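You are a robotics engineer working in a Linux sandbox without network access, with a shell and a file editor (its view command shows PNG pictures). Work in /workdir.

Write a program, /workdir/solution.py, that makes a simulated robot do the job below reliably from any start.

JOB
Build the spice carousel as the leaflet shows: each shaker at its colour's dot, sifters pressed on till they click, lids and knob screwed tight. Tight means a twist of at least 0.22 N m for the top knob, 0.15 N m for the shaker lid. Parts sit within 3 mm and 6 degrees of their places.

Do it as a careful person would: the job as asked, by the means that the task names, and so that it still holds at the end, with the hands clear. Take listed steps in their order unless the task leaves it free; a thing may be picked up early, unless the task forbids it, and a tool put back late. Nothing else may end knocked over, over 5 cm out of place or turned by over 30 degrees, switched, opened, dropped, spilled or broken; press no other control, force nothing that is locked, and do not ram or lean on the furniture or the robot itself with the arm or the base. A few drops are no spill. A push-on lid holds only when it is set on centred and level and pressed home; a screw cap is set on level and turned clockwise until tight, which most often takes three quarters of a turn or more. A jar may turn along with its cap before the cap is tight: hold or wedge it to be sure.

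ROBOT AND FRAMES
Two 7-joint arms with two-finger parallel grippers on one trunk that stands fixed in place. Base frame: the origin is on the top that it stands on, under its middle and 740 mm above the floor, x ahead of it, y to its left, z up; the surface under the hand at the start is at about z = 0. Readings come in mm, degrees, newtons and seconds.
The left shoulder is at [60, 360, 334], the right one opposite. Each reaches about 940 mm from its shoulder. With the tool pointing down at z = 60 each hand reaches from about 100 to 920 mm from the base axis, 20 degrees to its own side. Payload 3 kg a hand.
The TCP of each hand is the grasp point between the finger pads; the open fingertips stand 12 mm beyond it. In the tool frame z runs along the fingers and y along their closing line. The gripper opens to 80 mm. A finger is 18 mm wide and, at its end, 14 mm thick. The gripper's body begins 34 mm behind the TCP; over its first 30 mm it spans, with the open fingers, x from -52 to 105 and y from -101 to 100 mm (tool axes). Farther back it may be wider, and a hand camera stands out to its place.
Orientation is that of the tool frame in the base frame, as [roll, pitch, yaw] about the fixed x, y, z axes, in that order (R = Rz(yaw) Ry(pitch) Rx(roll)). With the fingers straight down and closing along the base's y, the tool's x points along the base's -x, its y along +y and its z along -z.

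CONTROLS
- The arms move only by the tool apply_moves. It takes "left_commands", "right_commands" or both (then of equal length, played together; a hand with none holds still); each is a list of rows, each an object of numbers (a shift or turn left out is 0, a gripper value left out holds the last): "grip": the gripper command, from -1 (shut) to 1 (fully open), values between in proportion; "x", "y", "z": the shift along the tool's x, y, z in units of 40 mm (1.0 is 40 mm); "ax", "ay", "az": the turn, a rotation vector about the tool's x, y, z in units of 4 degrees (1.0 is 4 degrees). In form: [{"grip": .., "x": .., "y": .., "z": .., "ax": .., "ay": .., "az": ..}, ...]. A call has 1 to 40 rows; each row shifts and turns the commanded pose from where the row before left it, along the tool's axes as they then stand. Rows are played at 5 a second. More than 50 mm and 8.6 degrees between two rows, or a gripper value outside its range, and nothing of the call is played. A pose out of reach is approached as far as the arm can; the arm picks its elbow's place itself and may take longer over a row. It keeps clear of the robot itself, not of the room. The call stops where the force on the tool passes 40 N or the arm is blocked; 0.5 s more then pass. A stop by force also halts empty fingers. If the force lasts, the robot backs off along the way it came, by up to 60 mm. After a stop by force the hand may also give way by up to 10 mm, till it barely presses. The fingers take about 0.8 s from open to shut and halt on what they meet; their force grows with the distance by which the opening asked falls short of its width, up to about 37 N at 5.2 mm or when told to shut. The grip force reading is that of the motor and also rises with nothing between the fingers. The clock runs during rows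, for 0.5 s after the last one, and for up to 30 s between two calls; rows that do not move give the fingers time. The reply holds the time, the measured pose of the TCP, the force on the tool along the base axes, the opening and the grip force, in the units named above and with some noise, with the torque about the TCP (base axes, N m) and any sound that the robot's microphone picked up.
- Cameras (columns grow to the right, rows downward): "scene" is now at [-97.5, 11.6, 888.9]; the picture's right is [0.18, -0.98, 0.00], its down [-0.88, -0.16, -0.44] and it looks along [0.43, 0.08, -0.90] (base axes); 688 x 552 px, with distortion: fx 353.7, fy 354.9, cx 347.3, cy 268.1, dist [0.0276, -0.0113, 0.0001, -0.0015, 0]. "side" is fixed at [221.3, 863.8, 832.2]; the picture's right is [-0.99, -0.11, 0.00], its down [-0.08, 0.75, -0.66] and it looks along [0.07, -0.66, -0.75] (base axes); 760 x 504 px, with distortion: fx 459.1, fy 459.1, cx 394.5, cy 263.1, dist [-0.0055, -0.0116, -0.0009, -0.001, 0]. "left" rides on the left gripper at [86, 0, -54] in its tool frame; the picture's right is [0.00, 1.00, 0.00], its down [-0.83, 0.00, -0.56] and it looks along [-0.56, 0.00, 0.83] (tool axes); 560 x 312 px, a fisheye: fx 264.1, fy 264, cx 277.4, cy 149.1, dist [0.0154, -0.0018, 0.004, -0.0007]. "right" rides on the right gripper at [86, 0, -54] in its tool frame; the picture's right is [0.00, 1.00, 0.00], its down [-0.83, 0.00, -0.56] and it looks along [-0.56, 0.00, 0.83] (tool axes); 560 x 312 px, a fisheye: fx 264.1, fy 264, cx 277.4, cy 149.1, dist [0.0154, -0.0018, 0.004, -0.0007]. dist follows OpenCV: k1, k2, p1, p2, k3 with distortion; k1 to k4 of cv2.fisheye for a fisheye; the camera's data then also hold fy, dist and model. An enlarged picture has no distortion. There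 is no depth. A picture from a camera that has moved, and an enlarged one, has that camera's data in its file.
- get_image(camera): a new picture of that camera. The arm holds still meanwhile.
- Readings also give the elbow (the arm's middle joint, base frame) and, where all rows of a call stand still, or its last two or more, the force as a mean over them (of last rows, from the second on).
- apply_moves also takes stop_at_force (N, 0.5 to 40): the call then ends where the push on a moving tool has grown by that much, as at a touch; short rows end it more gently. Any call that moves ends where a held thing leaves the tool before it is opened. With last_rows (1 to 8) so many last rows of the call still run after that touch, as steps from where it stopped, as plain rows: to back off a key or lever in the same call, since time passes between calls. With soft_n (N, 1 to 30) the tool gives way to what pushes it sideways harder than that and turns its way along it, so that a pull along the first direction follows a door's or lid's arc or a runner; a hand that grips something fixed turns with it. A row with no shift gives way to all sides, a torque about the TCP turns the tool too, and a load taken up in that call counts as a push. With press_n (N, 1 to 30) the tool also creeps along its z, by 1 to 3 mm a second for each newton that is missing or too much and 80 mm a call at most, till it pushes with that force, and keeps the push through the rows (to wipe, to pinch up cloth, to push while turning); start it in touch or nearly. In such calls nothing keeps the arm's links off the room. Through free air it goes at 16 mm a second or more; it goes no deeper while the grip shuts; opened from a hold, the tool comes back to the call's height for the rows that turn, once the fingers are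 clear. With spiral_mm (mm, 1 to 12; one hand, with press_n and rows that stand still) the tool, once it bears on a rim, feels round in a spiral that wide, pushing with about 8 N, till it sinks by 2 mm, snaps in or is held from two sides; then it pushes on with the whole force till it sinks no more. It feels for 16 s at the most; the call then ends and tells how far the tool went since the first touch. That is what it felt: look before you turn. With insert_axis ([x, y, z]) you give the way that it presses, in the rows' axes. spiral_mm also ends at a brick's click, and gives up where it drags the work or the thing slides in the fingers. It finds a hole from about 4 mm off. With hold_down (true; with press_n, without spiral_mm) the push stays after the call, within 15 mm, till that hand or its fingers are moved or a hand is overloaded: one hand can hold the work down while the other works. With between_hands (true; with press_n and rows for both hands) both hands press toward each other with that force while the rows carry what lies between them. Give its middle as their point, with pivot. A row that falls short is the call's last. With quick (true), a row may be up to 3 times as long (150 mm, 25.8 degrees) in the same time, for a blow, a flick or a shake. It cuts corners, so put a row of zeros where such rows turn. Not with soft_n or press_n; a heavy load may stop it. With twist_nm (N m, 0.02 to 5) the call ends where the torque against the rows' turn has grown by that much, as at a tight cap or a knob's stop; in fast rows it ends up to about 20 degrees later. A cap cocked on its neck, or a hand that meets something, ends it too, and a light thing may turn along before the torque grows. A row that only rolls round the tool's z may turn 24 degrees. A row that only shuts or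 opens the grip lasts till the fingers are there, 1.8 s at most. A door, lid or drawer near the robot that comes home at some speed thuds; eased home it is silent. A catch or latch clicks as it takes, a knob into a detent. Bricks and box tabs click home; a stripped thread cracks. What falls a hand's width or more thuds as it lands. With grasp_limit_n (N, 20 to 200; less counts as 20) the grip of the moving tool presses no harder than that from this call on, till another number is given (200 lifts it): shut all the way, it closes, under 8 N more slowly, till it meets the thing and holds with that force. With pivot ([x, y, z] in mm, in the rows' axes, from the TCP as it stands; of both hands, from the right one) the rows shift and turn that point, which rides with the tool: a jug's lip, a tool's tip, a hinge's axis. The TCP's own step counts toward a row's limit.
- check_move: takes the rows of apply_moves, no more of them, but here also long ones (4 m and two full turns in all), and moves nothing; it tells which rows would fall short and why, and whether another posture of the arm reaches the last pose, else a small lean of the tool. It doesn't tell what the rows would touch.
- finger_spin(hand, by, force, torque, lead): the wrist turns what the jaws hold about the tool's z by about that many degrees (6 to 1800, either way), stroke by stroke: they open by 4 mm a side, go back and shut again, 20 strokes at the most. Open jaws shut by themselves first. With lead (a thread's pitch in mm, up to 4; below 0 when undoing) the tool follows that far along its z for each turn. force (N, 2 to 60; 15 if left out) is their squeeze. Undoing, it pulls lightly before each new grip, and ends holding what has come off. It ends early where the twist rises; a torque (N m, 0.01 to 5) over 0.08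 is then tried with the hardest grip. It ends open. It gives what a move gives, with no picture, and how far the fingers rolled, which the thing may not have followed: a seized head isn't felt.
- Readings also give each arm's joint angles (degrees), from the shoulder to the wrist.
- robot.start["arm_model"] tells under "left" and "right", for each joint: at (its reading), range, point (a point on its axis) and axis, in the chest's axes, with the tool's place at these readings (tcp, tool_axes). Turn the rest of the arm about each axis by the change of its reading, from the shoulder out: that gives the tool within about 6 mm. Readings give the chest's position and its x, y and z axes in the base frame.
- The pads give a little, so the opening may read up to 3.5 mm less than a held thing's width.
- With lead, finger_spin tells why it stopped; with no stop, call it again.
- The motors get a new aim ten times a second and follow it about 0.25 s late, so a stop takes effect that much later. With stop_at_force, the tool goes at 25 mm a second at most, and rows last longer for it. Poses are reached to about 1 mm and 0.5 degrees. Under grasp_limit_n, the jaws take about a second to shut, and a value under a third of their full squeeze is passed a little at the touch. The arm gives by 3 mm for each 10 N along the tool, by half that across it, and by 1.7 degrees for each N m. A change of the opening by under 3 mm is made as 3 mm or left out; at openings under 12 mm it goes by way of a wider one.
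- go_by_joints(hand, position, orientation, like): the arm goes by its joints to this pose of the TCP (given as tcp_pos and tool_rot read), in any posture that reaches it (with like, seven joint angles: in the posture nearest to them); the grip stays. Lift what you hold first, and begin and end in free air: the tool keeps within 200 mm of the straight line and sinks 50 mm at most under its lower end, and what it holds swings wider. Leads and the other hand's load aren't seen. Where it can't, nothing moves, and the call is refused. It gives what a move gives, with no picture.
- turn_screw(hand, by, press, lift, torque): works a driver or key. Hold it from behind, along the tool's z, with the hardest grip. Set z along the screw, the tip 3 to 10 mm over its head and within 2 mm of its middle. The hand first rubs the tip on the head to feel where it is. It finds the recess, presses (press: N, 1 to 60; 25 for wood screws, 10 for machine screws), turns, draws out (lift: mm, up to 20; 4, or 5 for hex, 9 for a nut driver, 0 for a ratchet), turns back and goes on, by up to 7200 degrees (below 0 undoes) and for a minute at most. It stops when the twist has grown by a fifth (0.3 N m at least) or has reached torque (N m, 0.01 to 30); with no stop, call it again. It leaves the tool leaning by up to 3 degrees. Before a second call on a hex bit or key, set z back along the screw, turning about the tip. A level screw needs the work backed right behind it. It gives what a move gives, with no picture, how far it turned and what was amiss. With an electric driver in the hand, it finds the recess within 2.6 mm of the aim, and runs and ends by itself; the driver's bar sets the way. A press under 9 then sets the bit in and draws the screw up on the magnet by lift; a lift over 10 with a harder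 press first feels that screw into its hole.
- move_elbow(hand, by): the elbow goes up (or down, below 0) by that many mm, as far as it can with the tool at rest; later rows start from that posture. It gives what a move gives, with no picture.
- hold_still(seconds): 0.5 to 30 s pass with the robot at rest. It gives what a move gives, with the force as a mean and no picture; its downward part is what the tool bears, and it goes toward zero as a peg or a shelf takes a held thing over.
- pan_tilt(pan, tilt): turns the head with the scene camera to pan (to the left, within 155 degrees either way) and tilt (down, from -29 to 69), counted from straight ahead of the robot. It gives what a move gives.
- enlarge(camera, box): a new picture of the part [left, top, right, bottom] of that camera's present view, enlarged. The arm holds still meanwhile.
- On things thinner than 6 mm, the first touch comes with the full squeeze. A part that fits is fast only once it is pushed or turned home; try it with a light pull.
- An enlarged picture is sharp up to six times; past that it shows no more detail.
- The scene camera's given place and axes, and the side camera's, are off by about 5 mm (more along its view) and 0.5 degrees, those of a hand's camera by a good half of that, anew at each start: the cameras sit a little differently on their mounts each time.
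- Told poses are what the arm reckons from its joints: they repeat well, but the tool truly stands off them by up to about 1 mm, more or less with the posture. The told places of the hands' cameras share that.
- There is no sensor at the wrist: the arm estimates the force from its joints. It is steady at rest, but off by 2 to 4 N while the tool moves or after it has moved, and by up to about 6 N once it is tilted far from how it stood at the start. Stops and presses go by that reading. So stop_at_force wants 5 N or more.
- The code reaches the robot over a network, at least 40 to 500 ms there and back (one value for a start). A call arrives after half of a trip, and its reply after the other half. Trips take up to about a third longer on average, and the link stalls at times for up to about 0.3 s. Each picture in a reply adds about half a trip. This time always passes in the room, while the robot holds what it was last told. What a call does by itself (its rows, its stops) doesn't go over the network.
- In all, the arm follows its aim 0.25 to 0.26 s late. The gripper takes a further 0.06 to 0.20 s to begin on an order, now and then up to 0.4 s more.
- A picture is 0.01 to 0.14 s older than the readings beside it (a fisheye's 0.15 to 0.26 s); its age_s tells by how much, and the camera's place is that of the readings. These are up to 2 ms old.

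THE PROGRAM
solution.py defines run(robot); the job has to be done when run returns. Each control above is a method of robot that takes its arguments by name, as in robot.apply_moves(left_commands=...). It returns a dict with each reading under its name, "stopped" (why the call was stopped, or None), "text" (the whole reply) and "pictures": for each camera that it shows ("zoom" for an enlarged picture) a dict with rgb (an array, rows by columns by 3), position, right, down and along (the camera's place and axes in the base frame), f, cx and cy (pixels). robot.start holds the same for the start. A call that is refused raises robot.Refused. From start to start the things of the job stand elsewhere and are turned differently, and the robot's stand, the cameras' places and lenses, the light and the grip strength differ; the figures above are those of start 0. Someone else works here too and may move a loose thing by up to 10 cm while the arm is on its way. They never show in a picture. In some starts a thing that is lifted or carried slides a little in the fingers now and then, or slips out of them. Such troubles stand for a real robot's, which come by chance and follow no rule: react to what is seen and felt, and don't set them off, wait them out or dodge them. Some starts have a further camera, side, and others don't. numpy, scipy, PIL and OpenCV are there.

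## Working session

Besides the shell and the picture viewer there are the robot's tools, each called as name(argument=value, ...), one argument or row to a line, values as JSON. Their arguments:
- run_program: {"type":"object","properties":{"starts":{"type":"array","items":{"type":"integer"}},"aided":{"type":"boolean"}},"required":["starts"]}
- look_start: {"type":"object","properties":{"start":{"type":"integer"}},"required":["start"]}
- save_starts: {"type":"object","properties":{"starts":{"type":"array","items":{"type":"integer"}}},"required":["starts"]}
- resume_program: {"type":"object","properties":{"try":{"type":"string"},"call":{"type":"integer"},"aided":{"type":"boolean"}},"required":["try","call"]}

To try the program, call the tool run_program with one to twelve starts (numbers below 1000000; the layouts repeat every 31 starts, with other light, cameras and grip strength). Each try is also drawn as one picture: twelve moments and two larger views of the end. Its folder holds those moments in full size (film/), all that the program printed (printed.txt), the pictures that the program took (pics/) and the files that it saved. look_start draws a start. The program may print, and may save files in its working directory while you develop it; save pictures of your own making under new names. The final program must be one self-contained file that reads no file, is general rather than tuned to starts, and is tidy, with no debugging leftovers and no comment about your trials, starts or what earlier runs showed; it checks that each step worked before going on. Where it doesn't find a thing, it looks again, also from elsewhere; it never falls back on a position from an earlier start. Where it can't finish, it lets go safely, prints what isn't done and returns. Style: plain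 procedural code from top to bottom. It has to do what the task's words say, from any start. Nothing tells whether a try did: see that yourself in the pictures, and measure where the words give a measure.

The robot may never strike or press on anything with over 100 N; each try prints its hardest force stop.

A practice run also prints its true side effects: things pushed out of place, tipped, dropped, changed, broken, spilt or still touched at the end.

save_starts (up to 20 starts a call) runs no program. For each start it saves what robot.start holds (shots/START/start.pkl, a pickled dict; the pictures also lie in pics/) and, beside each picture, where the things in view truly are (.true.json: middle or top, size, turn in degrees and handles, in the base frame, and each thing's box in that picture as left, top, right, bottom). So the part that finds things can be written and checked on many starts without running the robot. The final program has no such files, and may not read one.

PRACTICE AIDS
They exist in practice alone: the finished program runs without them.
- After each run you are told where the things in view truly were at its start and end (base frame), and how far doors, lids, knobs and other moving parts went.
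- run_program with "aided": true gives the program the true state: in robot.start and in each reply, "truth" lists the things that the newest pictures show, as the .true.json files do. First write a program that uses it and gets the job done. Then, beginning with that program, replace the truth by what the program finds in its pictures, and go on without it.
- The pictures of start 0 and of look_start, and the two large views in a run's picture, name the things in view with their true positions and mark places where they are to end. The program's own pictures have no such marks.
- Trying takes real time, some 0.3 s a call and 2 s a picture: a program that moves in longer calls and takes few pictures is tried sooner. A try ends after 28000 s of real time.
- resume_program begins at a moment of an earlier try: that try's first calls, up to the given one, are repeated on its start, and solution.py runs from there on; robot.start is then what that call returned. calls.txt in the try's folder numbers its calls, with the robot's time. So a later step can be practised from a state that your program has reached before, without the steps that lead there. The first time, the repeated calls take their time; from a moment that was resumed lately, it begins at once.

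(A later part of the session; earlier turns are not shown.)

```bash
cd /workdir && cat src/p5*
```

```text
# ---------------------------------------------------------------- planning

@functools.cache
def hand_points(gap):
    """Points all over the hand, in the tool frame."""
    pieces = []
    for low, high in hand_boxes(gap):
        steps = [np.linspace(start, end, int(abs(end - start) / 13) + 2) for start, end in zip(low, high)]
        grid = np.stack(np.meshgrid(*steps), -1).reshape(-1, 3)
        pieces.append(grid[np.any(np.isclose(grid, low) | np.isclose(grid, high), 1)])
    return np.vstack(pieces)


@functools.cache
def part_points(kind):
    """Points on a part's sides and underside, in its own frame."""
    pieces = []
    for half, radius, bottom, top in BODY[kind]:
        rim = outline(half, radius, int(radius / 2) + 6)[0]
        pieces += [rim + [0, 0, height] for height in np.linspace(bottom, top, int((top - bottom) / 15) + 2)]
        pieces += [rim * share + [0, 0, bottom] for share in np.arange(0, 1, 14 / (half + radius))]
    return np.vstack(pieces)


def other_hand(hand):
    return HANDS[hand == 'left']


def obstacles(hand, near, *ignored):
    """The room, the other arm and the things round a point, or all things if that is None."""
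    around = [thing for thing in things if not any(thing is other for other in ignored)
              and (near is None or apart(place_of(thing), near) < 230 + RADIUS[thing['kind']])]
    return solids_of(around) + room + hands[other_hand(hand)]['parked']


def clearance(hand, joints, points, solids):
    """The least room that the forearm and these points of the tool have in a posture."""
    pose, bones, _ = forward(hand, joints)
    arm = np.vstack([np.linspace(bones[3], bones[4], 6), carry(pose, [0, 0, -215])])
    away = distance(np.vstack([arm, carry(pose, points)]), solids)
    return min(min(away[:7].min(), arm[:, 2].min()) - 62, away[7:].min(),
               carry(pose, points[points[:, 2] < -30])[:, 2].min())


def is_barred(hand, pose):
    """Whether the hand has just failed to get to a pose like this one."""
    return any(hand == other and length(pose[:3, 3] - barred[:3, 3]) < 45
               and abs(wrap(heading_of(pose) - heading_of(barred))) < 40 for other, barred in bot['barred'])


def ease(hand, poses, points, solids, floor=0.0):
    """The least room that the arm and these points of the tool have in the poses.

    A joint near its limit counts as little room. The search ends once it is under the floor.
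    """
    joints, least = None, 40.0
    for pose in poses:
        joints, spare = posture(hand, pose, joints)
        least = min(least, -1 if is_barred(hand, pose) else 2.5 * (spare - 2))
        if least > floor:
            least = min(least, clearance(hand, joints, points, solids))
        if least <= floor:
            break
    return least


def hands_for(point):
    """The hands that may reach a point, the better placed one first."""
    def awkwardness(hand):
        return abs(apart(point, hands[hand]['shoulder']) - 540) - 110 * (bot.get('working') == hand)

    return sorted((hand for hand in HANDS if apart(point, hands[hand]['shoulder']) < 940), key=awkwardness)


def width_in(kind, grip):
    """How wide a part is between the fingers: as wide as it is high, if they hold it by its ends."""
    return HEIGHT[kind] if abs(grip[1, 2]) > 0.7 else GRIP[kind][1]


def opening(kind, grip=np.eye(4)):
    return width_in(kind, grip) + 13


def level_of(pose):
    """The height of what a part rests on; the table's, unless it plainly stands higher."""
    return pose[2, 3] * (pose[2, 3] > 10 and not has_fallen(pose))


def standing_holds(kind, pose, lean):
    """Tool poses round a part: the fingertips' lowest corner stays above the table and short of its middle."""
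    slant = np.radians(abs(lean))
    below, ahead = 12 * np.cos(slant) + 9.5 * np.sin(slant), 12 * np.sin(slant) - 9.5 * np.cos(slant)
    height = level_of(pose) + max(GRIP[kind][0], below + 1.3 + SHOULDER * (kind == 'shaker'))
    short = np.sign(lean) * max(ahead + 2, 0)
    return [hand_pose([*pose[:2, 3], height] + short * towards(heading), heading, lean)
            for heading in bearing(pose[:3, 0]) + np.arange(0, 360, 10)]


def lying_holds(kind, pose, lean):
    """Tool poses for a part on its side: across it near its top, leaning away from its body, or by its ends."""
    axis, holds = pose[:3, 2], []
    for quarter, roll in itertools.product(range(4), (0, -10, 10, -20, 20)):
        point = carry(pose, [0, 0, HEIGHT[kind] / 2 if quarter % 2 else LYING_GRIP[kind]])
        hold = nudged(hand_pose(point, bearing(axis) + 90 * quarter, lean), point, np.r_[0, 0, 0, roll * axis])
        gap = opening(kind, inverse(hold) @ pose)
        rise = max(1.3 - carry(hold, hand_points(gap))[:, 2].min(), 0)
        if gap <= 80 and rise < 6 and hold[:3, 2] @ axis < 0.05:
            holds.append(shift(z=rise) @ hold)
    return holds


def grasps(hand, thing, lean):
    """(ease, tool pose) for taking a thing with this lean, the best first."""
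    kind, solids, ways = thing['kind'], obstacles(hand, place_of(thing), thing), []
    swing = bearing(place_of(thing) - hands[hand]['shoulder'])
    for pose in (lying_holds if has_fallen(thing['pose']) else standing_holds)(kind, thing['pose'], lean):
        grip = inverse(pose) @ thing['pose']
        points = hand_points(opening(kind, grip))
        worth = ease(hand, [pose], points, solids)
        if worth > 0:
            loaded, out = np.vstack([points, carry(grip, part_points(kind))]), pose @ shift(z=-70)
            worth = min(worth, ease(hand, [pose @ shift(z=-30), out, shift(z=50) @ out], loaded, solids))
        if worth > 0:
            ways.append((min(worth, 14) - abs(wrap(heading_of(pose) - swing - 180)) / 300 - abs(pose[2, 1]), pose))
    return sorted(ways, key=lambda way: -way[0])


def seat_on(mate, kind, pocket=None):
    """The place of a part of this kind on the fitted part that bears it."""
    offset = shift(z=FIT[kind]['seat'])
    if pocket is not None:
        offset = turn(z=72 * pocket) @ shift(POCKET_RADIUS) @ offset
    return dict(FIT[kind], mate=mate, offset=offset, attitude=np.eye(4))


def spot_at(point):
    """A place on the table, in the form of a seat."""
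    return dict(mate=None, offset=shift(*point[:2]), attitude=np.eye(4), meets=0, rests=0, leans=ANY_LEAN)


def seat_pose(seat):
    return seat['mate']['pose'] @ seat['offset'] if seat['mate'] else seat['offset']


def over_seat(grip, seat, angle, height):
    """The tool's pose with the part this high over the seat, turned by the angle."""
    return shift(z=height) @ seat_pose(seat) @ turn(z=angle) @ seat['attitude'] @ inverse(grip)


def lowest_pose(kind, grip, seat, angle):
    """The tool's pose with the part on the seat, or as near to that as the rod allows."""
    pose = over_seat(grip, seat, angle, 0)
    if seat['mate'] and kind in ('ring', 'rack'):
        pose[2, 3] = LOWEST_OVER_ROD
    return pose


def hover_height(seat):
    """How far above its seat a part is held for the last look."""
    return max(seat['meets'] + 40, 128 - seat_pose(seat)[2, 3])


def blind_heading(hand, point):
    """The heading over a point that lies beyond both ends of the wrist's roll."""
    arm = hands[hand]
    return bearing(point - arm['shoulder']) + np.sign(arm['axes'][6, 2]) * arm['limits'][6].mean()


def hooking(grip, seat, angle):
    """Tool poses that slip a sifter over a mouth: tilted, it catches behind the rim, and is then levelled."""
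    height = seat['meets'] - 3.2
    level = over_seat(grip, seat, angle, height)
    side = towards(heading_of(level))
    rim = carry(seat_pose(seat), [0, 0, height]) + 15 * side
    steps = [(3.5, 6, 12)] * 2 + [(3.5, 0, 12)] * 2 + [(-3, 0, slant) for slant in (12, 12, 12, 10, 8, 6, 4, 2, 0, 0)]
    return [nudged(level, rim, np.r_[out * side + [0, 0, up], slant * np.cross([0, 0, 1], side)])
            for out, up, slant in steps + [(0, -1, 0)]]


def placing_ease(hand, thing, grip, seat, angle):
    """The room that a hand has for setting a part on a seat, turned by the angle.

    For a part that is laid down, the room for then standing it up counts too.
    """
    kind, goal = thing['kind'], seat_pose(seat)[:3, 3]
    beneath = [part for part in fitted() if seat['mate'] and apart(place_of(part), goal) < 10]
    points, lowest = hand_points(opening(kind, grip)), lowest_pose(kind, grip, seat, angle)
    solids, worth = obstacles(hand, goal, thing, *beneath), 14
    if carry(lowest, points)[:, 2].min() < 0:
        return 0
    if has_fallen(lowest @ grip):
        hold = lying_holds(kind, lowest @ grip, RIGHTING[0])[0]
        worth = min(worth, ease(hand, [hold, hold @ shift(z=-70)], hand_points(opening(kind)), solids))
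    if not seat['mate']:
        points = np.vstack([points, carry(grip, part_points(kind))])
    poses = [lowest, shift(z=30) @ lowest, over_seat(grip, seat, angle, hover_height(seat))]
    if seat['mate'] and kind == 'sifter':
        poses.append(hooking(grip, seat, angle)[4])
    return min(ease(hand, poses, points, solids), worth)


def best_placing(hand, thing, grip, seat):
    """(ease, angle, free turn from there) of the best way to set a held part on a seat."""
    kind, goal = thing['kind'], seat_pose(seat)
    angles = np.arange(0, -360, -90 if seat['mate'] and kind == 'shaker' else -10)
    eases, ways = [placing_ease(hand, thing, grip, seat, angle) for angle in angles], []
    for index, angle in enumerate(angles):
        worth, stroke = eases[index], 0
        if 'pitch' in seat:
            while stroke < seat['stroke'] and eases[(index + stroke // 10 + 1) % 36] > 3:
                stroke += 10
            worth = (min(worth, 3) + 7 * stroke / seat['stroke']) * (stroke >= 30 and worth > 3)
        if kind == 'rack' and worth > 8:
            worth += abs(wrap(bearing(goal[:3, 0]) + angle - blind_heading('right', goal[:3, 3]), 72)) / 2
        ways.append((worth, angle, stroke))
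    return max(ways)


def plan_carry(thing, seats):
    """(hand, grasp, seat) by which a thing best gets to one of the seats, or None."""
    best = (1.5, None)
    for lean in seats[0]['leans'] if seats else ():
        for hand in hands_for(place_of(thing)):
            ways = grasps(hand, thing, lean)[:12 if thing['kind'] == 'shaker' or has_fallen(thing['pose']) else 1]
            for seat, (worth, grasp) in itertools.product(seats, ways):
                if worth > best[0]:
                    worth = min(worth, best_placing(hand, thing, inverse(grasp) @ thing['pose'], seat)[0])
                if worth > best[0]:
                    best = (worth, (hand, grasp, seat))
                if best[0] > 7.5:
                    return best[1]
    return best[1]


def next_hand(thing, seats):
    """The hand that is to take a thing up later: the nearer one, unless that has no room at any of the seats."""
    near = 'left' if place_of(thing)[1] > 60 else 'right'
    eases = (best_placing(near, thing, inverse(hold) @ thing['pose'], seat)[0] for seat in seats
             for lean in seat['leans'] for hold in standing_holds(thing['kind'], thing['pose'], lean)[:9:3])
    return near if not seats or any(worth > 1.5 for worth in eases) else other_hand(near)


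def berth(kind):
    """How far from the carousel's axis a loose part has to stand."""
    return RADIUS[kind] + (RADIUS['foot'] + 20 if kind in ('ring', 'rack') else RADIUS['rack'] + 32)


def is_in_the_way(thing):
    """Whether a loose part stands where the carousel is to be, or would be hemmed in by it."""
    spare = apart(place_of(thing), bot['site']) - berth(thing['kind'])
    if spare < -4 or spare > 120 or thing['kind'] in ('ring', 'rack'):
        return spare < -4
    room.append(solid(shift(*bot['site']), (0, 0, 0), (0, 0, 125), RADIUS['rack']))
    free = any(worth > 6 for lean in ANY_LEAN for hand in hands_for(place_of(thing))
               for worth, _ in grasps(hand, thing, lean))
    room.pop()
    return not free


def free_spots(thing, hand, shunned=None):
    """Places where a thing can be put down out of the way and taken up again by this hand with ease.

    None is near the shunned thing. They come as a list for standing the thing there and, if it has
    fallen over, a second for laying it there.
    """
    kind, places = thing['kind'], bot['table']['places']
    fixed = distance(places + [0, 0, 100], room) - RADIUS[kind]
    space = distance(places + [0, 0, 5], solids_of(other for other in things if other is not thing) + room) - RADIUS[kind]
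    lacks = [abs(apart(places, hands[hand]['shoulder']) - 520) - 110, 70 - space, (130 - fixed) / 2]
    cost = apart(places, place_of(thing)) + 4 * np.maximum(lacks, 0).sum(0)
    fit = (bot['table']['bare'] > RADIUS[kind]) & (space > 25) & (apart(places, place_of(thing)) > 50)
    for _, barred in bot['barred']:
        fit &= apart(places, barred[:3, 3]) > RADIUS[kind] + 30
    if shunned and shunned is not thing:
        fit &= apart(places, place_of(shunned)) > ELBOW_ROOM + RADIUS[kind] + 15
    if kind != 'foot':
        fit &= apart(places, bot['site']) > berth(kind) + 15
    spots = []
    while fit.any() and len(spots) < 12:
        spot = places[np.where(fit, cost, np.inf).argmin()]
        fit &= apart(places, spot) > 90
        spots.append(spot_at(spot))
    if not has_fallen(thing['pose']):
        return [spots]
    lying = shift(*-place_of(thing)[:2]) @ thing['pose']
    return [[dict(spot, leans=RIGHTING) for spot in spots], [dict(spot, attitude=lying) for spot in spots]]


def choose_site(foot):
    """Where to build: in reach of both hands, clear of the room, with the fewest things to move."""
    places = np.vstack([place_of(foot), bot['table']['places']])
    left, right = (apart(places, hands[hand]['shoulder']) for hand in HANDS)
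    lack = np.max([325 - left, left - 620, 460 - right, right - 650, 195 - distance(places + [0, 0, 130], room),
                   0 * left], 0)
    cost = lack / 5 + (apart(places, place_of(foot)) > 0) + abs(right - 560) / 300
    for thing in loose():
        if thing is not foot:
            cost += apart(places, place_of(thing)) < berth(thing['kind'])
    return places[cost.argmin()] * [1, 1, 0]


def polar(hand, pose):
    """A tool pose as reach and swing from the shoulder, height, roll and lean."""
    way = pose[:3, 3] - hands[hand]['shoulder']
    roll = wrap(heading_of(pose) - bearing(way) - 180)
    joint = np.sign(hands[hand]['axes'][6, 2]) * posture(hand, pose)[0][6]
    return np.array([length(way[:2]), bearing(way), pose[2, 3], joint + wrap(roll - joint), lean_of(pose)])


def route(hand, goal, gap):
    """A way to the goal, clear of all that is known: the pose to rise to, and those to swing through."""
    start, load = hands[hand]['aim'], hands[hand]['load']
    points = hand_points(round(gap))
    if load:
        points = np.vstack([points, carry(load['grip'], part_points(load['thing']['kind']))])
    solids = obstacles(hand, None, load and load['thing'])
    ends = np.array([polar(hand, start), polar(hand, goal)])
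    safe = HEIGHT['foot'] + 22 + max(pose[2, 3] - carry(pose, points)[:, 2].min() for pose in (start, goal))
    enough = min(20, *(ease(hand, [pose], points, solids, -50) - 1.5 for pose in (start, goal)))
    best = (min(enough, 1), None)
    for rise, bulge in itertools.product((0, 50, -35, -70, 125, 220), (0, -60, 60, -130, 130, -240)):
        high = ends.copy()
        high[:, 2] = np.maximum(ends[:, 2], safe + rise)
        hops, stations = max(int(abs(ends[1, 1] - ends[0, 1]) / 60) + 1, 3 if bulge else 1), []
        for share in np.linspace(0, 1, hops + 1)[1:]:
            reach, swing, height, roll, lean = high[0] + share * (high[1] - high[0])
            spot = hands[hand]['shoulder'] + (reach + bulge * np.sin(np.pi * share)) * towards(swing)
            stations.append(hand_pose([*spot[:2], height], swing + 180 + roll, lean))
        top, stations[-1] = (shift(z=up) @ pose for up, pose in zip(high[:, 2] - ends[:, 2], (start, goal)))
        upright_ways = [shift(z=up) @ pose for pose, height in zip((start, goal), high[:, 2] - ends[:, 2])
                        for up in np.arange(35, height, 35)]
        worth = ease(hand, upright_ways + stations, points, solids, best[0])
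        postures = [posture(hand, top, joints_of(hand))[0]] + [posture(hand, pose)[0] for pose in stations]
        for before, after in zip(postures, postures[1:]):
            for joints in np.linspace(before, after, int(np.max(abs(after - before) / [4, 4, 4, 4, 8, 8, 10])) + 2):
                if worth > best[0]:
                    worth = min(worth, clearance(hand, joints, points, solids))
        if worth > best[0]:
            best = (worth, (top, stations))
        if worth >= enough:
            break
    if best[1] is None:
        raise Setback('no clear way for the %s hand' % hand)
    return best[1]


def view_pose(point, aside=0, only=None, leans=(-25, -8, -42, 10)):
    """A hand and a pose of it from which its camera looks down on a point of the table."""
    point = np.array([*point[:2], 25.0])
    for lean, hand in itertools.product(leans, only or hands_for(point)):
        solids = obstacles(hand, None)
        for extra in (0, 30, -30, 60, -60, 90, -90, 135, -135, 180):
            heading = bearing(point - hands[hand]['shoulder']) + 180 + aside + extra
            eye = point + 330 * unit(towards(heading) * np.tan(np.radians(lean + 28)) + [0, 0, 1])
            pose = hand_pose(eye - carry(hand_pose((0, 0, 0), heading, lean), CAMERA_PLACE), heading, lean)
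            sight = distance(np.linspace(point, eye, 24), room + hands[other_hand(hand)]['parked'])
            if sight.min() > min(sight[0], 25) / 3 and ease(hand, [pose], hand_points(60), solids, 25) > 25:
                return hand, pose
    return None, None
```

```bash
cd /workdir && cat src/p6*
```

```text
# ---------------------------------------------------------------- going about and looking

def has_lost(hand):
    load = hands[hand]['load']
    return load and gap_of(hand) < width_in(load['thing']['kind'], load['grip']) - 5


def check_load(hand):
    if has_lost(hand):
        raise Setback('the %s has slipped out of the fingers' % hands[hand]['load']['thing']['kind'])


def go(hand, poses, gap=None, **options):
    """A move through free air. Downwards it is slow, and ends at a touch."""
    if poses and poses[-1][2, 3] < hands[hand]['aim'][2, 3] - 3:
        options.update(stop_at_force=12)
    move(hand, poses, gap, **options)
    check_load(hand)
    if poses and (bot['stopped'] or length(tool(hand)[:3, 3] - poses[-1][:3, 3]) > 7):
        bot['barred'].append((hand, poses[-1]))
        raise Setback('the %s hand has not got where it should' % hand)


def settle_at(hand, pose):
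    """Corrects what a long move has left of an error."""
    for _ in range(3):
        if length(tool(hand)[:3, 3] - pose[:3, 3]) > 0.7:
            go(hand, [pose], rest=2)


def swing_to(hand, pose):
    """Goes to a pose by the joints, which keeps the elbow where the plans reckon with it.

    Where the robot refuses that, the way is halved, down to steps short enough for plain rows.
    """
    joints, step = posture(hand, pose)[0], inverse(tool(hand)) @ pose
    angles = Rotation.from_matrix(pose[:3, :3]).as_euler('xyz', degrees=True)
    try:
        call('go_by_joints', hand=hand, position=pose[:3, 3].tolist(), orientation=angles.tolist(), like=joints.tolist())
        note_aim(hand, pose)
    except bot['robot'].Refused:
        if length(step[:3, 3]) < 120 and length(rotation_vector(step)) < 45:
            move(hand, [pose], stride=36)
        else:
            swing_to(hand, forward(hand, (joints_of(hand) + joints) / 2)[0])
            swing_to(hand, pose)
    check_load(hand)
    if bot['stopped']:
        raise Setback('the %s hand was %s' % (hand, bot['stopped']))


def cross_to(hand, goal, gap):
    """Takes a hand up, across and down to a pose."""
    top, stations = route(hand, goal, max(gap or 0, gap_of(hand)))
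    stride = 36 if hands[hand]['load'] else 48
    if top[2, 3] > hands[hand]['aim'][2, 3] + 3:
        go(hand, [top], stride=stride)
    for station in stations:
        swing_to(hand, station)
    go(hand, [goal], gap, stride=stride, rest=2)


def park(hand):
    goal = hand_pose(*PARK[hand])
    if length(tool(hand)[:3, 3] - goal[:3, 3]) > 15:
        if not room:
            go(hand, [shift(z=goal[2, 3] - tool(hand)[2, 3]) @ tool(hand)])
        cross_to(hand, goal, 80)


def travel(hand, goal, gap=None):
    """Takes a hand to a pose in free air, with the other one out of the way."""
    park(other_hand(hand))
    bot['working'] = hand
    step = inverse(hands[hand]['aim']) @ goal
    try:
        if length(step[:2, 3]) < 20 and length(rotation_vector(step)) < 8:
            go(hand, [goal], gap, stride=36, rest=2)
        else:
            cross_to(hand, goal, gap)
    except Setback:
        if not has_lost(hand):
            bot['barred'].append((hand, goal))
        raise
    if length(tool(hand)[:3, 3] - goal[:3, 3]) > 2:
        settle_at(hand, goal)


def look_round(point, aside=0, only=None):
    """Looks at the table round a point with a hand's camera."""
    hand, pose = view_pose(point, aside, only)
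    if hand:
        travel(hand, pose, 80)
        take_in(snap(hand, [*point[:2], 25], 175))


def park_both():
    for hand in HANDS:
        park(hand)


def look_from_head():
    park_both()
    for x, y in itertools.product((190, 520), (-380, -50, 280, 610)):
        take_in(scene_snap((x, y, 0), 230))


def search(found, hints):
    """Looks at the hinted places and then all over the table, from two sides, till found() holds."""
    table = bot['table']
    grid = [np.array([x, y, 0]) for x in np.linspace(130, table['back'] - 140, 3)
            for y in np.linspace(table['right'] + 110, table['left'] - 130, 6)]
    grid.sort(key=lambda place: apart(hints, place).min())
    for aside in (0, 100):
        for index, place in enumerate(list(hints) + grid):
            if found():
                return
            if index == len(hints) + 2:
                look_from_head()
            if not found():
                look_round(place, aside)
    if not found():
        raise Setback('a part is nowhere to be seen')


def confirm(thing, only=None):
    """Looks at a loose thing from near by. Gives it as it now stands, or None if it is not there."""
    for aside in (0, 100):
        began = bot['time_s']
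        look_round(place_of(thing), aside, only)
        same = [other for other in loose(thing['kind'])
                if other['seen'] > began and apart(place_of(other), place_of(thing)) < 30]
        if same:
            return min(same, key=lambda other: apart(place_of(other), place_of(thing)))
        if not any(other is thing for other in things):
            return None
    lose_sight_of(thing)
    return None


def screens_round(hand, thing, some):
    """What may hide a thing from a hand's camera: the room, the hand's load and these things."""
    load = hands[hand]['load']
    screens = solids_of(other for other in some if other is not thing and other is not (load and load['thing'])
                        and apart(place_of(other), place_of(thing)) < 200)
    if load:
        screens += part_solids(load['thing']['kind'], tool(hand) @ load['grip'])
    return screens + room[2:]


def locate(hand, thing, reach, swing=0):
    """A close look at an upright thing near its known pose: its pose and how well that agrees."""
    kind = thing['kind']
    bot['picture'] = snap(hand, carry(thing['pose'], [0, 0, 0.7 * RIMS[kind][0][1]]),
                          1.15 * max(RADIUS[kind], 0.55 * RIMS[kind][0][1]) + reach)
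    if thing['fitted']:
        screens = screens_round(hand, thing, loose()), solids_of(part for part in fitted() if part is not thing)
    else:
        screens = screens_round(hand, thing, things), ()
    return match_part(bot['picture'], kind, thing['pose'], reach, swing, *screens)


def viewpoints(point, **options):
    """Takes a hand to one side of a point after the other, and yields the hand each time."""
    for aside in (0, 70, -70, 140):
        hand, pose = view_pose(point, aside, **options)
        if hand:
            travel(hand, pose, 80)
            yield hand


def name_spice(shaker):
    """Reads a shaker's label from the side; None if that cannot be done where it stands."""
    for hand in viewpoints(place_of(shaker), leans=(10, 0, -8)):
        pose, worth = locate(hand, shaker, 10, 6)
        spice = worth > 0.5 and read_label(bot['picture'], pose, screens_round(hand, shaker, things))
        if spice:
            return spice
    return None


def views_round(hand, mark):
    """Poses from which a hand's camera sees a part from several sides and distances."""
    arm, top = hands[hand], top_of(mark['kind'], mark['pose'])
    middle = bearing(top - arm['shoulder']) + 180 + np.sign(arm['axes'][6, 2]) * arm['limits'][6].mean() / 2
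    solids, views = obstacles(hand, None), []
    for roll, lean, height, aside in ((60, 0, 150, 20), (60, -15, 70, -20), (10, -15, 150, 0), (0, 0, 70, 20),
                                      (-50, -15, 100, -20), (-100, 0, 70, 0), (-100, -15, 150, -30)):
        poses = [hand_pose(top + [0, 0, height + extra] + aside * towards(middle + roll + 90), middle + roll, lean)
                 for extra in (0, 40, 80)]
        views += [pose for pose in poses if ease(hand, [pose], hand_points(80), solids, 15) > 15][:1]
    return views


def calibrate(hand):
    """Finds how the hand's camera sits on its mount, from several views of one part."""
    marks = sorted((thing for thing in loose() if thing['kind'] in ('ring', 'sifter', 'lid', 'knob')),
                   key=lambda thing: abs(apart(place_of(thing), hands[hand]['shoulder']) - 500)
                   + 60 * (thing['kind'] in ('lid', 'knob')) + 90 * (7 - len(views_round(hand, thing))))
    mark = marks and confirm(marks[bot['attempt'] % len(marks)], [hand])
    if not mark:
        raise Setback('no part to check the camera on')
    top, views = top_of(mark['kind'], mark['pose']) * [0, 0, 1], []
    for pose in views_round(hand, mark):
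        travel(hand, pose)
        seen, worth = locate(hand, mark, 8)
        if worth > 0.55:
            views.append((bot['picture'], carry(inverse(bot['picture']['camera']), seen[:3, 3] + top)))

    def misfit(values):
        errors = [values[:3] / 3, values[3:6] / 0.5, values[8:] / 1.0]
        for picture, seen in views:
            error = carry(inverse(mounted_camera(picture['tool'], picture['told'], values[:6])), values[6:] + top) - seen
            depth = error @ unit(seen)
            errors += [(error - depth * unit(seen)) / 0.12, [depth]]
        return np.concatenate(errors)

    fit = least_squares(misfit, np.r_[np.zeros(6), place_of(mark)])
    if len(views) < 5 or np.abs(fit.fun).max() > 6:
        raise Setback('the views of the %s do not agree' % mark['kind'])
    hands[hand]['mount'] = fit.x[:6]
    look_round(place_of(mark), 0, [hand])


def correct_head(overview, from_head):
    """Finds the head camera's error from parts that the hands have seen too, and takes it out."""
    eye = overview['camera'][:3, 3]
    pairs = [(top_of(old['kind'], old['pose']), top_of(new['kind'], new['pose']))
             for old in from_head for new in loose(old['kind'])
             if new['seen'] > old['seen'] and apart(place_of(old), place_of(new)) < 28]

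    def error_of(values):
        return shift(*(eye + values[:3])) @ turn(*values[3:]) @ shift(*-eye)

    def corrected(point, error):
        origin, end = carry(error, eye), carry(error, point)
        return origin + (end - origin) * (point[2] - origin[2]) / (end[2] - origin[2])

    def misfit(values):
        errors = [(corrected(old, error_of(values)) - new)[:2] / 1.5 for old, new in pairs]
        return np.concatenate([values[:3] / 6, values[3:] / 0.5] + errors)

    bot['head_error'] = error_of(least_squares(misfit, np.zeros(6), loss='soft_l1').x)
    for old in from_head:
        top = top_of(old['kind'], old['pose'])
        old['pose'] = shift(*(corrected(top, bot['head_error']) - top)) @ old['pose']
    overview['camera'] = bot['head_error'] @ overview['camera']
    map_room(overview)


def find_all():
    """Looks for the parts that the robot itself hides from its head."""
    eye = np.array(bot['robot'].start['pictures']['scene']['position'])
    hints = [np.array([110.0, 0, 0])]
    for hand in HANDS:
        shoulder = hands[hand]['shoulder']
        hints.append(shoulder * [1, 1, 0] + 230 * towards(bearing(shoulder - eye) / 2))
    search(lambda: not missing(things), hints)


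def survey():
    """Maps the room and the parts, and finds the cameras' errors. Tells whether that worked."""
    if not persist(park_both):
        return False
    overview = scene_snap((450, 130, 0), 640)
    map_room(overview)
    look_from_head()
    from_head = list(things)
    if not all(persist(calibrate, hand) for hand in HANDS):
        return False
    correct_head(overview, from_head)
    if not persist(find_all):
        return False
    map_clutter(overview, from_head + things)
    return True
```

```bash
cd /workdir && cat src/p7*
```

```text
# ---------------------------------------------------------------- handling parts

def fit_in_hand(picture, kind, pose, reach):
    """A held part's pose in a picture, free to have slid and swung between the fingers."""
    axes, middle = picture['tool'][:3, :3].T, picture['tool'][:3, 3]
    for swings in (np.arange(-28, 29, 4), np.arange(-3, 4, 1.5))[reach < 5:]:
        edges = edges_in_view(picture, kind, pose)
        if len(edges[0]) < 12:
            return pose, 0.0
        poses = [nudged(pose, middle, np.r_[0, 0, 0, swing * axes[1]]) for swing in sorted(swings, key=abs)]
        pose, step = coarse_match(picture, edges, poses, axes[[0, 2]], reach)
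        reach = 2 * step
    freedom = [np.r_[3 * axes[0], 0, 0, 0], np.r_[0.3 * axes[1], 0, 0, 0], np.r_[2 * axes[2], 0, 0, 0],
               np.r_[0, 0, 0, 3 * axes[1]]]
    if SYMMETRY[kind]:
        freedom += [np.r_[0, 0, 0, 3 * pose[:3, 2]], np.r_[0, 0, 0, 0.5 * axes[0]]]
    pose = refine([(picture, edges)], pose, freedom, 0.5)
    return pose, agreement(picture, pose, edges)


def snap_load(hand, kind, pose):
    height = RIMS[kind][0][1]
    return snap(hand, carry(pose, [0, 0, height / 2]), 1.15 * max(RADIUS[kind], height / 2) + 8)


def look_in_hand(hand):
    """Measures anew how the part sits in the fingers, against the look that it had when taken.

    Tells whether it could be made out.
    """
    load = hands[hand]['load']
    kind, pose = load['thing']['kind'], tool(hand) @ load['grip'] @ inverse(load['bias'])
    picture = snap_load(hand, kind, pose)
    seen, worth = fit_in_hand(picture, kind, pose, 2)
    if worth < 0.88 * load['worth']:
        seen, worth = max((seen, worth), fit_in_hand(picture, kind, pose, 12), key=lambda fit: fit[1])
    if worth > 0.6 * load['worth']:
        load['grip'] = inverse(tool(hand)) @ seen @ load['bias']
    return worth > 0.6 * load['worth']


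def take(hand, thing, grasp):
    """Grips a loose thing and notes how it sits in the fingers. One that is not plainly upright may be askew."""
    kind, pose, level = thing['kind'], thing['pose'], level_of(thing['pose'])
    grip, askew = inverse(grasp) @ pose, level or has_fallen(pose)
    travel(hand, grasp @ shift(z=-70), opening(kind, grip))
    if not level:
        pose, worth = locate(hand, thing, 8, SYMMETRY[kind] / 8)
        if worth < (0.4 if askew else 0.5) or apart(pose[:3, 3], thing['pose'][:3, 3]) > 7:
            lose_sight_of(thing)
            raise Setback('the %s is no longer where it was' % kind)
        pose[2, 3] *= askew
        way = top_of(kind, pose) - top_of(kind, thing['pose'])
        grasp, thing['pose'] = shift(*way[:2]) @ grasp, pose
    go(hand, [grasp], rest=1)
    go(hand, [], 0)
    if abs(gap_of(hand) - width_in(kind, grip)) > 3.5:
        raise Setback('the fingers have missed the %s' % kind)
    across = unit(tool(hand)[:3, 1] * [1, 1, 0])
    pose = shift(*across * (across @ (tool(hand) - pose @ inverse(grip))[:3, 3])) @ pose
    seen, worth = fit_in_hand(snap_load(hand, kind, pose), kind, pose, 8 if level else 3)
    if SYMMETRY[kind]:
        pose = pose @ turn(z=bearing((inverse(pose) @ seen)[:3, 0]))
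    if askew:
        pose = seen
    elif apart(top_of(kind, seen), top_of(kind, pose)) > 1:
        pose = shift(*(top_of(kind, seen) - top_of(kind, pose))[:2]) @ pose
    hands[hand]['load'] = dict(thing=thing, grip=inverse(tool(hand)) @ pose, bias=inverse(seen) @ pose, worth=worth)


def lift(hand):
    """Raises the gripped part straight off the table or out of a seat, then backs away along the fingers."""
    rise = 26 if level_of(hands[hand]['load']['thing']['pose']) else 6
    go(hand, [shift(z=rise) @ tool(hand), shift(z=rise) @ tool(hand) @ shift(z=rise - 70)], stride=20)


def let_go(hand, rise=65):
    """Opens the fingers where they stand and draws the hand up."""
    thing, grip = hands[hand]['load']['thing'], hands[hand]['load']['grip']
    thing['pose'], hands[hand]['load'] = upright(tool(hand) @ grip), None
    move(hand, [], opening(thing['kind'], grip))
    go(hand, [shift(z=rise) @ tool(hand)], stride=24, rest=2)


def put_down(hand, spot):
    """Sets the held part down on a spot of the table."""
    load = hands[hand]['load']
    worth, angle, _ = best_placing(hand, load['thing'], load['grip'], spot)
    if worth <= 0:
        raise Setback('no room to set the %s down' % load['thing']['kind'])
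    travel(hand, over_seat(load['grip'], spot, angle, hover_height(spot)))
    sure = look_in_hand(hand)
    go(hand, [over_seat(load['grip'], spot, angle, 8 if sure else 25)], stride=24, rest=2)
    move(hand, [over_seat(load['grip'], spot, angle, -2 if sure else -20)], stride=3, stop_at_force=7)
    check_load(hand)
    let_go(hand)
    load['thing']['pose'] = seat_pose(spot) @ turn(z=angle) @ spot['attitude']


def follow_carousel(hand, reach=8):
    """Looks where the carousel stands now and moves what is known of its parts along.

    Tells whether it was there.
    """
    base = base_part()
    pose, worth = locate(hand, base, reach, min(reach, SYMMETRY[base['kind']] / 2))
    if worth > 0.42:
        pose[2, 3] = base['pose'][2, 3]
        change = upright(pose @ inverse(base['pose']))
        for part in fitted():
            part['pose'] = change @ part['pose']
    return worth > 0.42


def height_over(hand, seat):
    """How far the held part is above its seat."""
    return (tool(hand) @ hands[hand]['load']['grip'])[2, 3] - seat_pose(seat)[2, 3]


def tilt_in(hand):
    """How far the held part is off level."""
    return tilt_of(tool(hand) @ hands[hand]['load']['grip'])


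def downwards(hand):
    return -tool(hand)[2, :3]


def sight_seat(hand, kind, mate):
    """Looks, from over the seat, where the part that bears it stands now."""
    if kind != 'rack' and not follow_carousel(hand):
        raise Setback('the carousel is not where it was')
    if mate['kind'] not in ('foot', 'rack'):
        pose, worth = locate(hand, mate, 4, SYMMETRY[mate['kind']] / 15)
        if worth < 0.42:
            raise Setback('the %s is not where it was' % mate['kind'])
        mate['pose'] = pose


def close_in(hand, seat, angle, height):
    """Measures the grip anew and, if the hand then has room, brings the part to this height over its seat."""
    load = hands[hand]['load']
    if not look_in_hand(hand):
        raise Setback('the %s does not sit in the fingers as it should' % load['thing']['kind'])
    roomy = placing_ease(hand, load['thing'], load['grip'], seat, angle) > 0
    if roomy:
        go(hand, [over_seat(load['grip'], seat, angle, height)], stride=24, rest=2)
    return roomy


def bring(hand, seat):
    """Lifts the gripped part and sets it on its seat, or over the rod. Tells how far the hand can turn it there."""
    load = hands[hand]['load']
    kind = load['thing']['kind']
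    lift(hand)
    for attempt in range(4):
        worth, angle, stroke = best_placing(hand, load['thing'], load['grip'], seat)
        if worth <= 0:
            raise Setback('no room to set the %s on its place' % kind)
        travel(hand, over_seat(load['grip'], seat, angle, hover_height(seat)))
        sight_seat(hand, kind, seat['mate'])
        if (close_in(hand, seat, angle, seat['meets'] + 12) and close_in(hand, seat, angle, seat['meets'] + 4)
                and lower_onto(hand, seat, angle, attempt or kind != 'shaker')):
            return stroke
        go(hand, [shift(z=hover_height(seat) - height_over(hand, seat)) @ tool(hand)], stride=15)
    raise Setback('the %s will not go onto its place' % kind)


def lower_onto(hand, seat, angle, feel):
    """Lowers the held part till it touches and, with feel, finds the way in. Tells whether it is down."""
    load = hands[hand]['load']
    kind = load['thing']['kind']
    if kind == 'sifter':
        return hook_on(hand, seat, angle)
    goal = lowest_pose(kind, load['grip'], seat, angle)
    if kind not in ('ring', 'rack'):
        goal = shift(z=seat['rests'] - 2) @ goal
    move(hand, [goal], stride=3, stop_at_force=7)
    check_load(hand)
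    if feel and height_over(hand, seat) > seat['rests'] + 2:
        move(hand, [], rest=5, press_n=8, spiral_mm=3, insert_axis=downwards(hand).tolist())
        check_load(hand)
        if height_over(hand, seat) < seat['meets'] - 2:
            move(hand, [shift(z=goal[2, 3] - tool(hand)[2, 3]) @ tool(hand)], stop_at_force=8)
    return height_over(hand, seat) < seat['rests'] + 2


def clicked():
    return 'snap' in bot['heard'] or 'click' in bot['heard']


def hook_on(hand, seat, angle):
    """Slips the held sifter over its shaker's mouth. Tells whether it is down and level."""
    load, bot['heard'] = hands[hand]['load'], ''
    move(hand, hooking(load['grip'], seat, angle), stride=3, rest=1)
    check_load(hand)
    return clicked() or look_in_hand(hand) and height_over(hand, seat) < seat['rests'] + 2 and tilt_in(hand) < 4


def press_sifter(hand, seat):
    """Lets the sifter go and presses it with the shut fingertips till it clicks."""
    let_go(hand, 28)
    slant = lean_of(tool(hand))
    touch = hand_pose(carry(seat_pose(seat), [0, 0, HEIGHT['sifter'] + 5]), heading_of(tool(hand)), slant)
    touch = touch @ shift(-9 * np.sign(slant), 0, -12)
    go(hand, [shift(z=6) @ touch], 0, rest=4)
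    idle, step = push_of(hand), rows_through(np.eye(4), [shift(*1.4 * downwards(hand))], 40)
    move(hand, [touch], rest=1, stride=4)
    for _ in range(14):
        if clicked() or bot['stopped'] or push_of(hand) - idle > 30:
            break
        call('apply_moves', **{hand + '_commands': step})
    hands[hand]['aim'] = tool(hand)
    move(hand, [shift(z=20) @ tool(hand)], stride=10)
    go(hand, [shift(z=40) @ tool(hand)], opening('sifter'), rest=2)


def swing_round(hand, centre, angle, sink=0.0, **options):
    """Turns the tool about the vertical through a point, anticlockwise, sinking as it goes."""
    start, count = hands[hand]['aim'], int(abs(angle) / 8.2) + 1
    return move(hand, [shift(z=-sink * share) @ spun(start, centre, angle * share)
                       for share in np.linspace(0, 1, count + 1)[1:]], **options)


def twist(hand, asked):
    """The torque against a clockwise turn, by the reading and by the wrist's lag behind the asked heading."""
    reading = -np.array(bot[hand + '_moment']) @ tool(hand)[:3, 2]
    return (reading + wrap(heading_of(tool(hand)) - asked) / WRIST_GIVE) / 2


def tighten(hand, centre, asked, angle, torque):
    """Turns clockwise in small steps, pushing so that the carousel stays. Tells whether the twist was reached."""
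    idle, twists = push_of(hand), []
    for turned in range(3, int(angle) + 1, 3):
        if swing_round(hand, centre, -3, np.clip((idle + 8 - push_of(hand)) * ARM_GIVE, 0, 1)):
            break
        twists.append(twist(hand, asked - turned))
        if len(twists) > 2 and np.mean(twists[-3:]) > torque:
            move(hand, [shift(z=max(push_of(hand) - idle, 0) * ARM_GIVE) @ hands[hand]['aim']])
            return True
    return False


def grip_anew(hand, kind, centre, pose):
    """Opens the fingers, turns the hand back to the pose and shuts them again."""
    load, hands[hand]['load'] = hands[hand]['load'], None
    move(hand, [], opening(kind))
    swing_round(hand, centre, (heading_of(pose) - heading_of(tool(hand)) + 20) % 360 - 20, rest=2)
    settle_at(hand, pose)
    go(hand, [], 0)
    if abs(gap_of(hand) - GRIP[kind][1]) > 3.5:
        raise Setback('the fingers have missed the %s' % kind)
    hands[hand]['load'] = load


def screw_down(hand, seat, stroke, free):
    """Turns the held knob or lid clockwise, stroke by stroke. Tells after how many degrees it was tight, or None.

    For the first degrees the thread runs free; the twist felt there is the measure for the rest.
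    """
    load, start, idle = hands[hand]['load'], tool(hand), [0.1]
    kind, centre = load['thing']['kind'], (start @ load['grip'])[:3, 3]
    for turned in range(0, int(free) + 720, stroke):
        if turned:
            grip_anew(hand, kind, centre, shift(z=tool(hand)[2, 3] - start[2, 3]) @ start)
        quick, asked = np.clip(free - turned, 0, stroke), heading_of(tool(hand))
        move(hand, [shift(z=-1.5) @ hands[hand]['aim']])
        if quick and swing_round(hand, centre, -quick, seat['pitch'] * quick / 360, rest=1, twist_nm=0.7):
            free = 0
            continue
        if quick:
            idle.append(twist(hand, asked - quick))
        if tighten(hand, centre, asked - quick, stroke - quick, seat['torque'] + np.median(idle)):
            return turned + stroke
        if height_over(hand, seat) < -4:
            break
    return None
```

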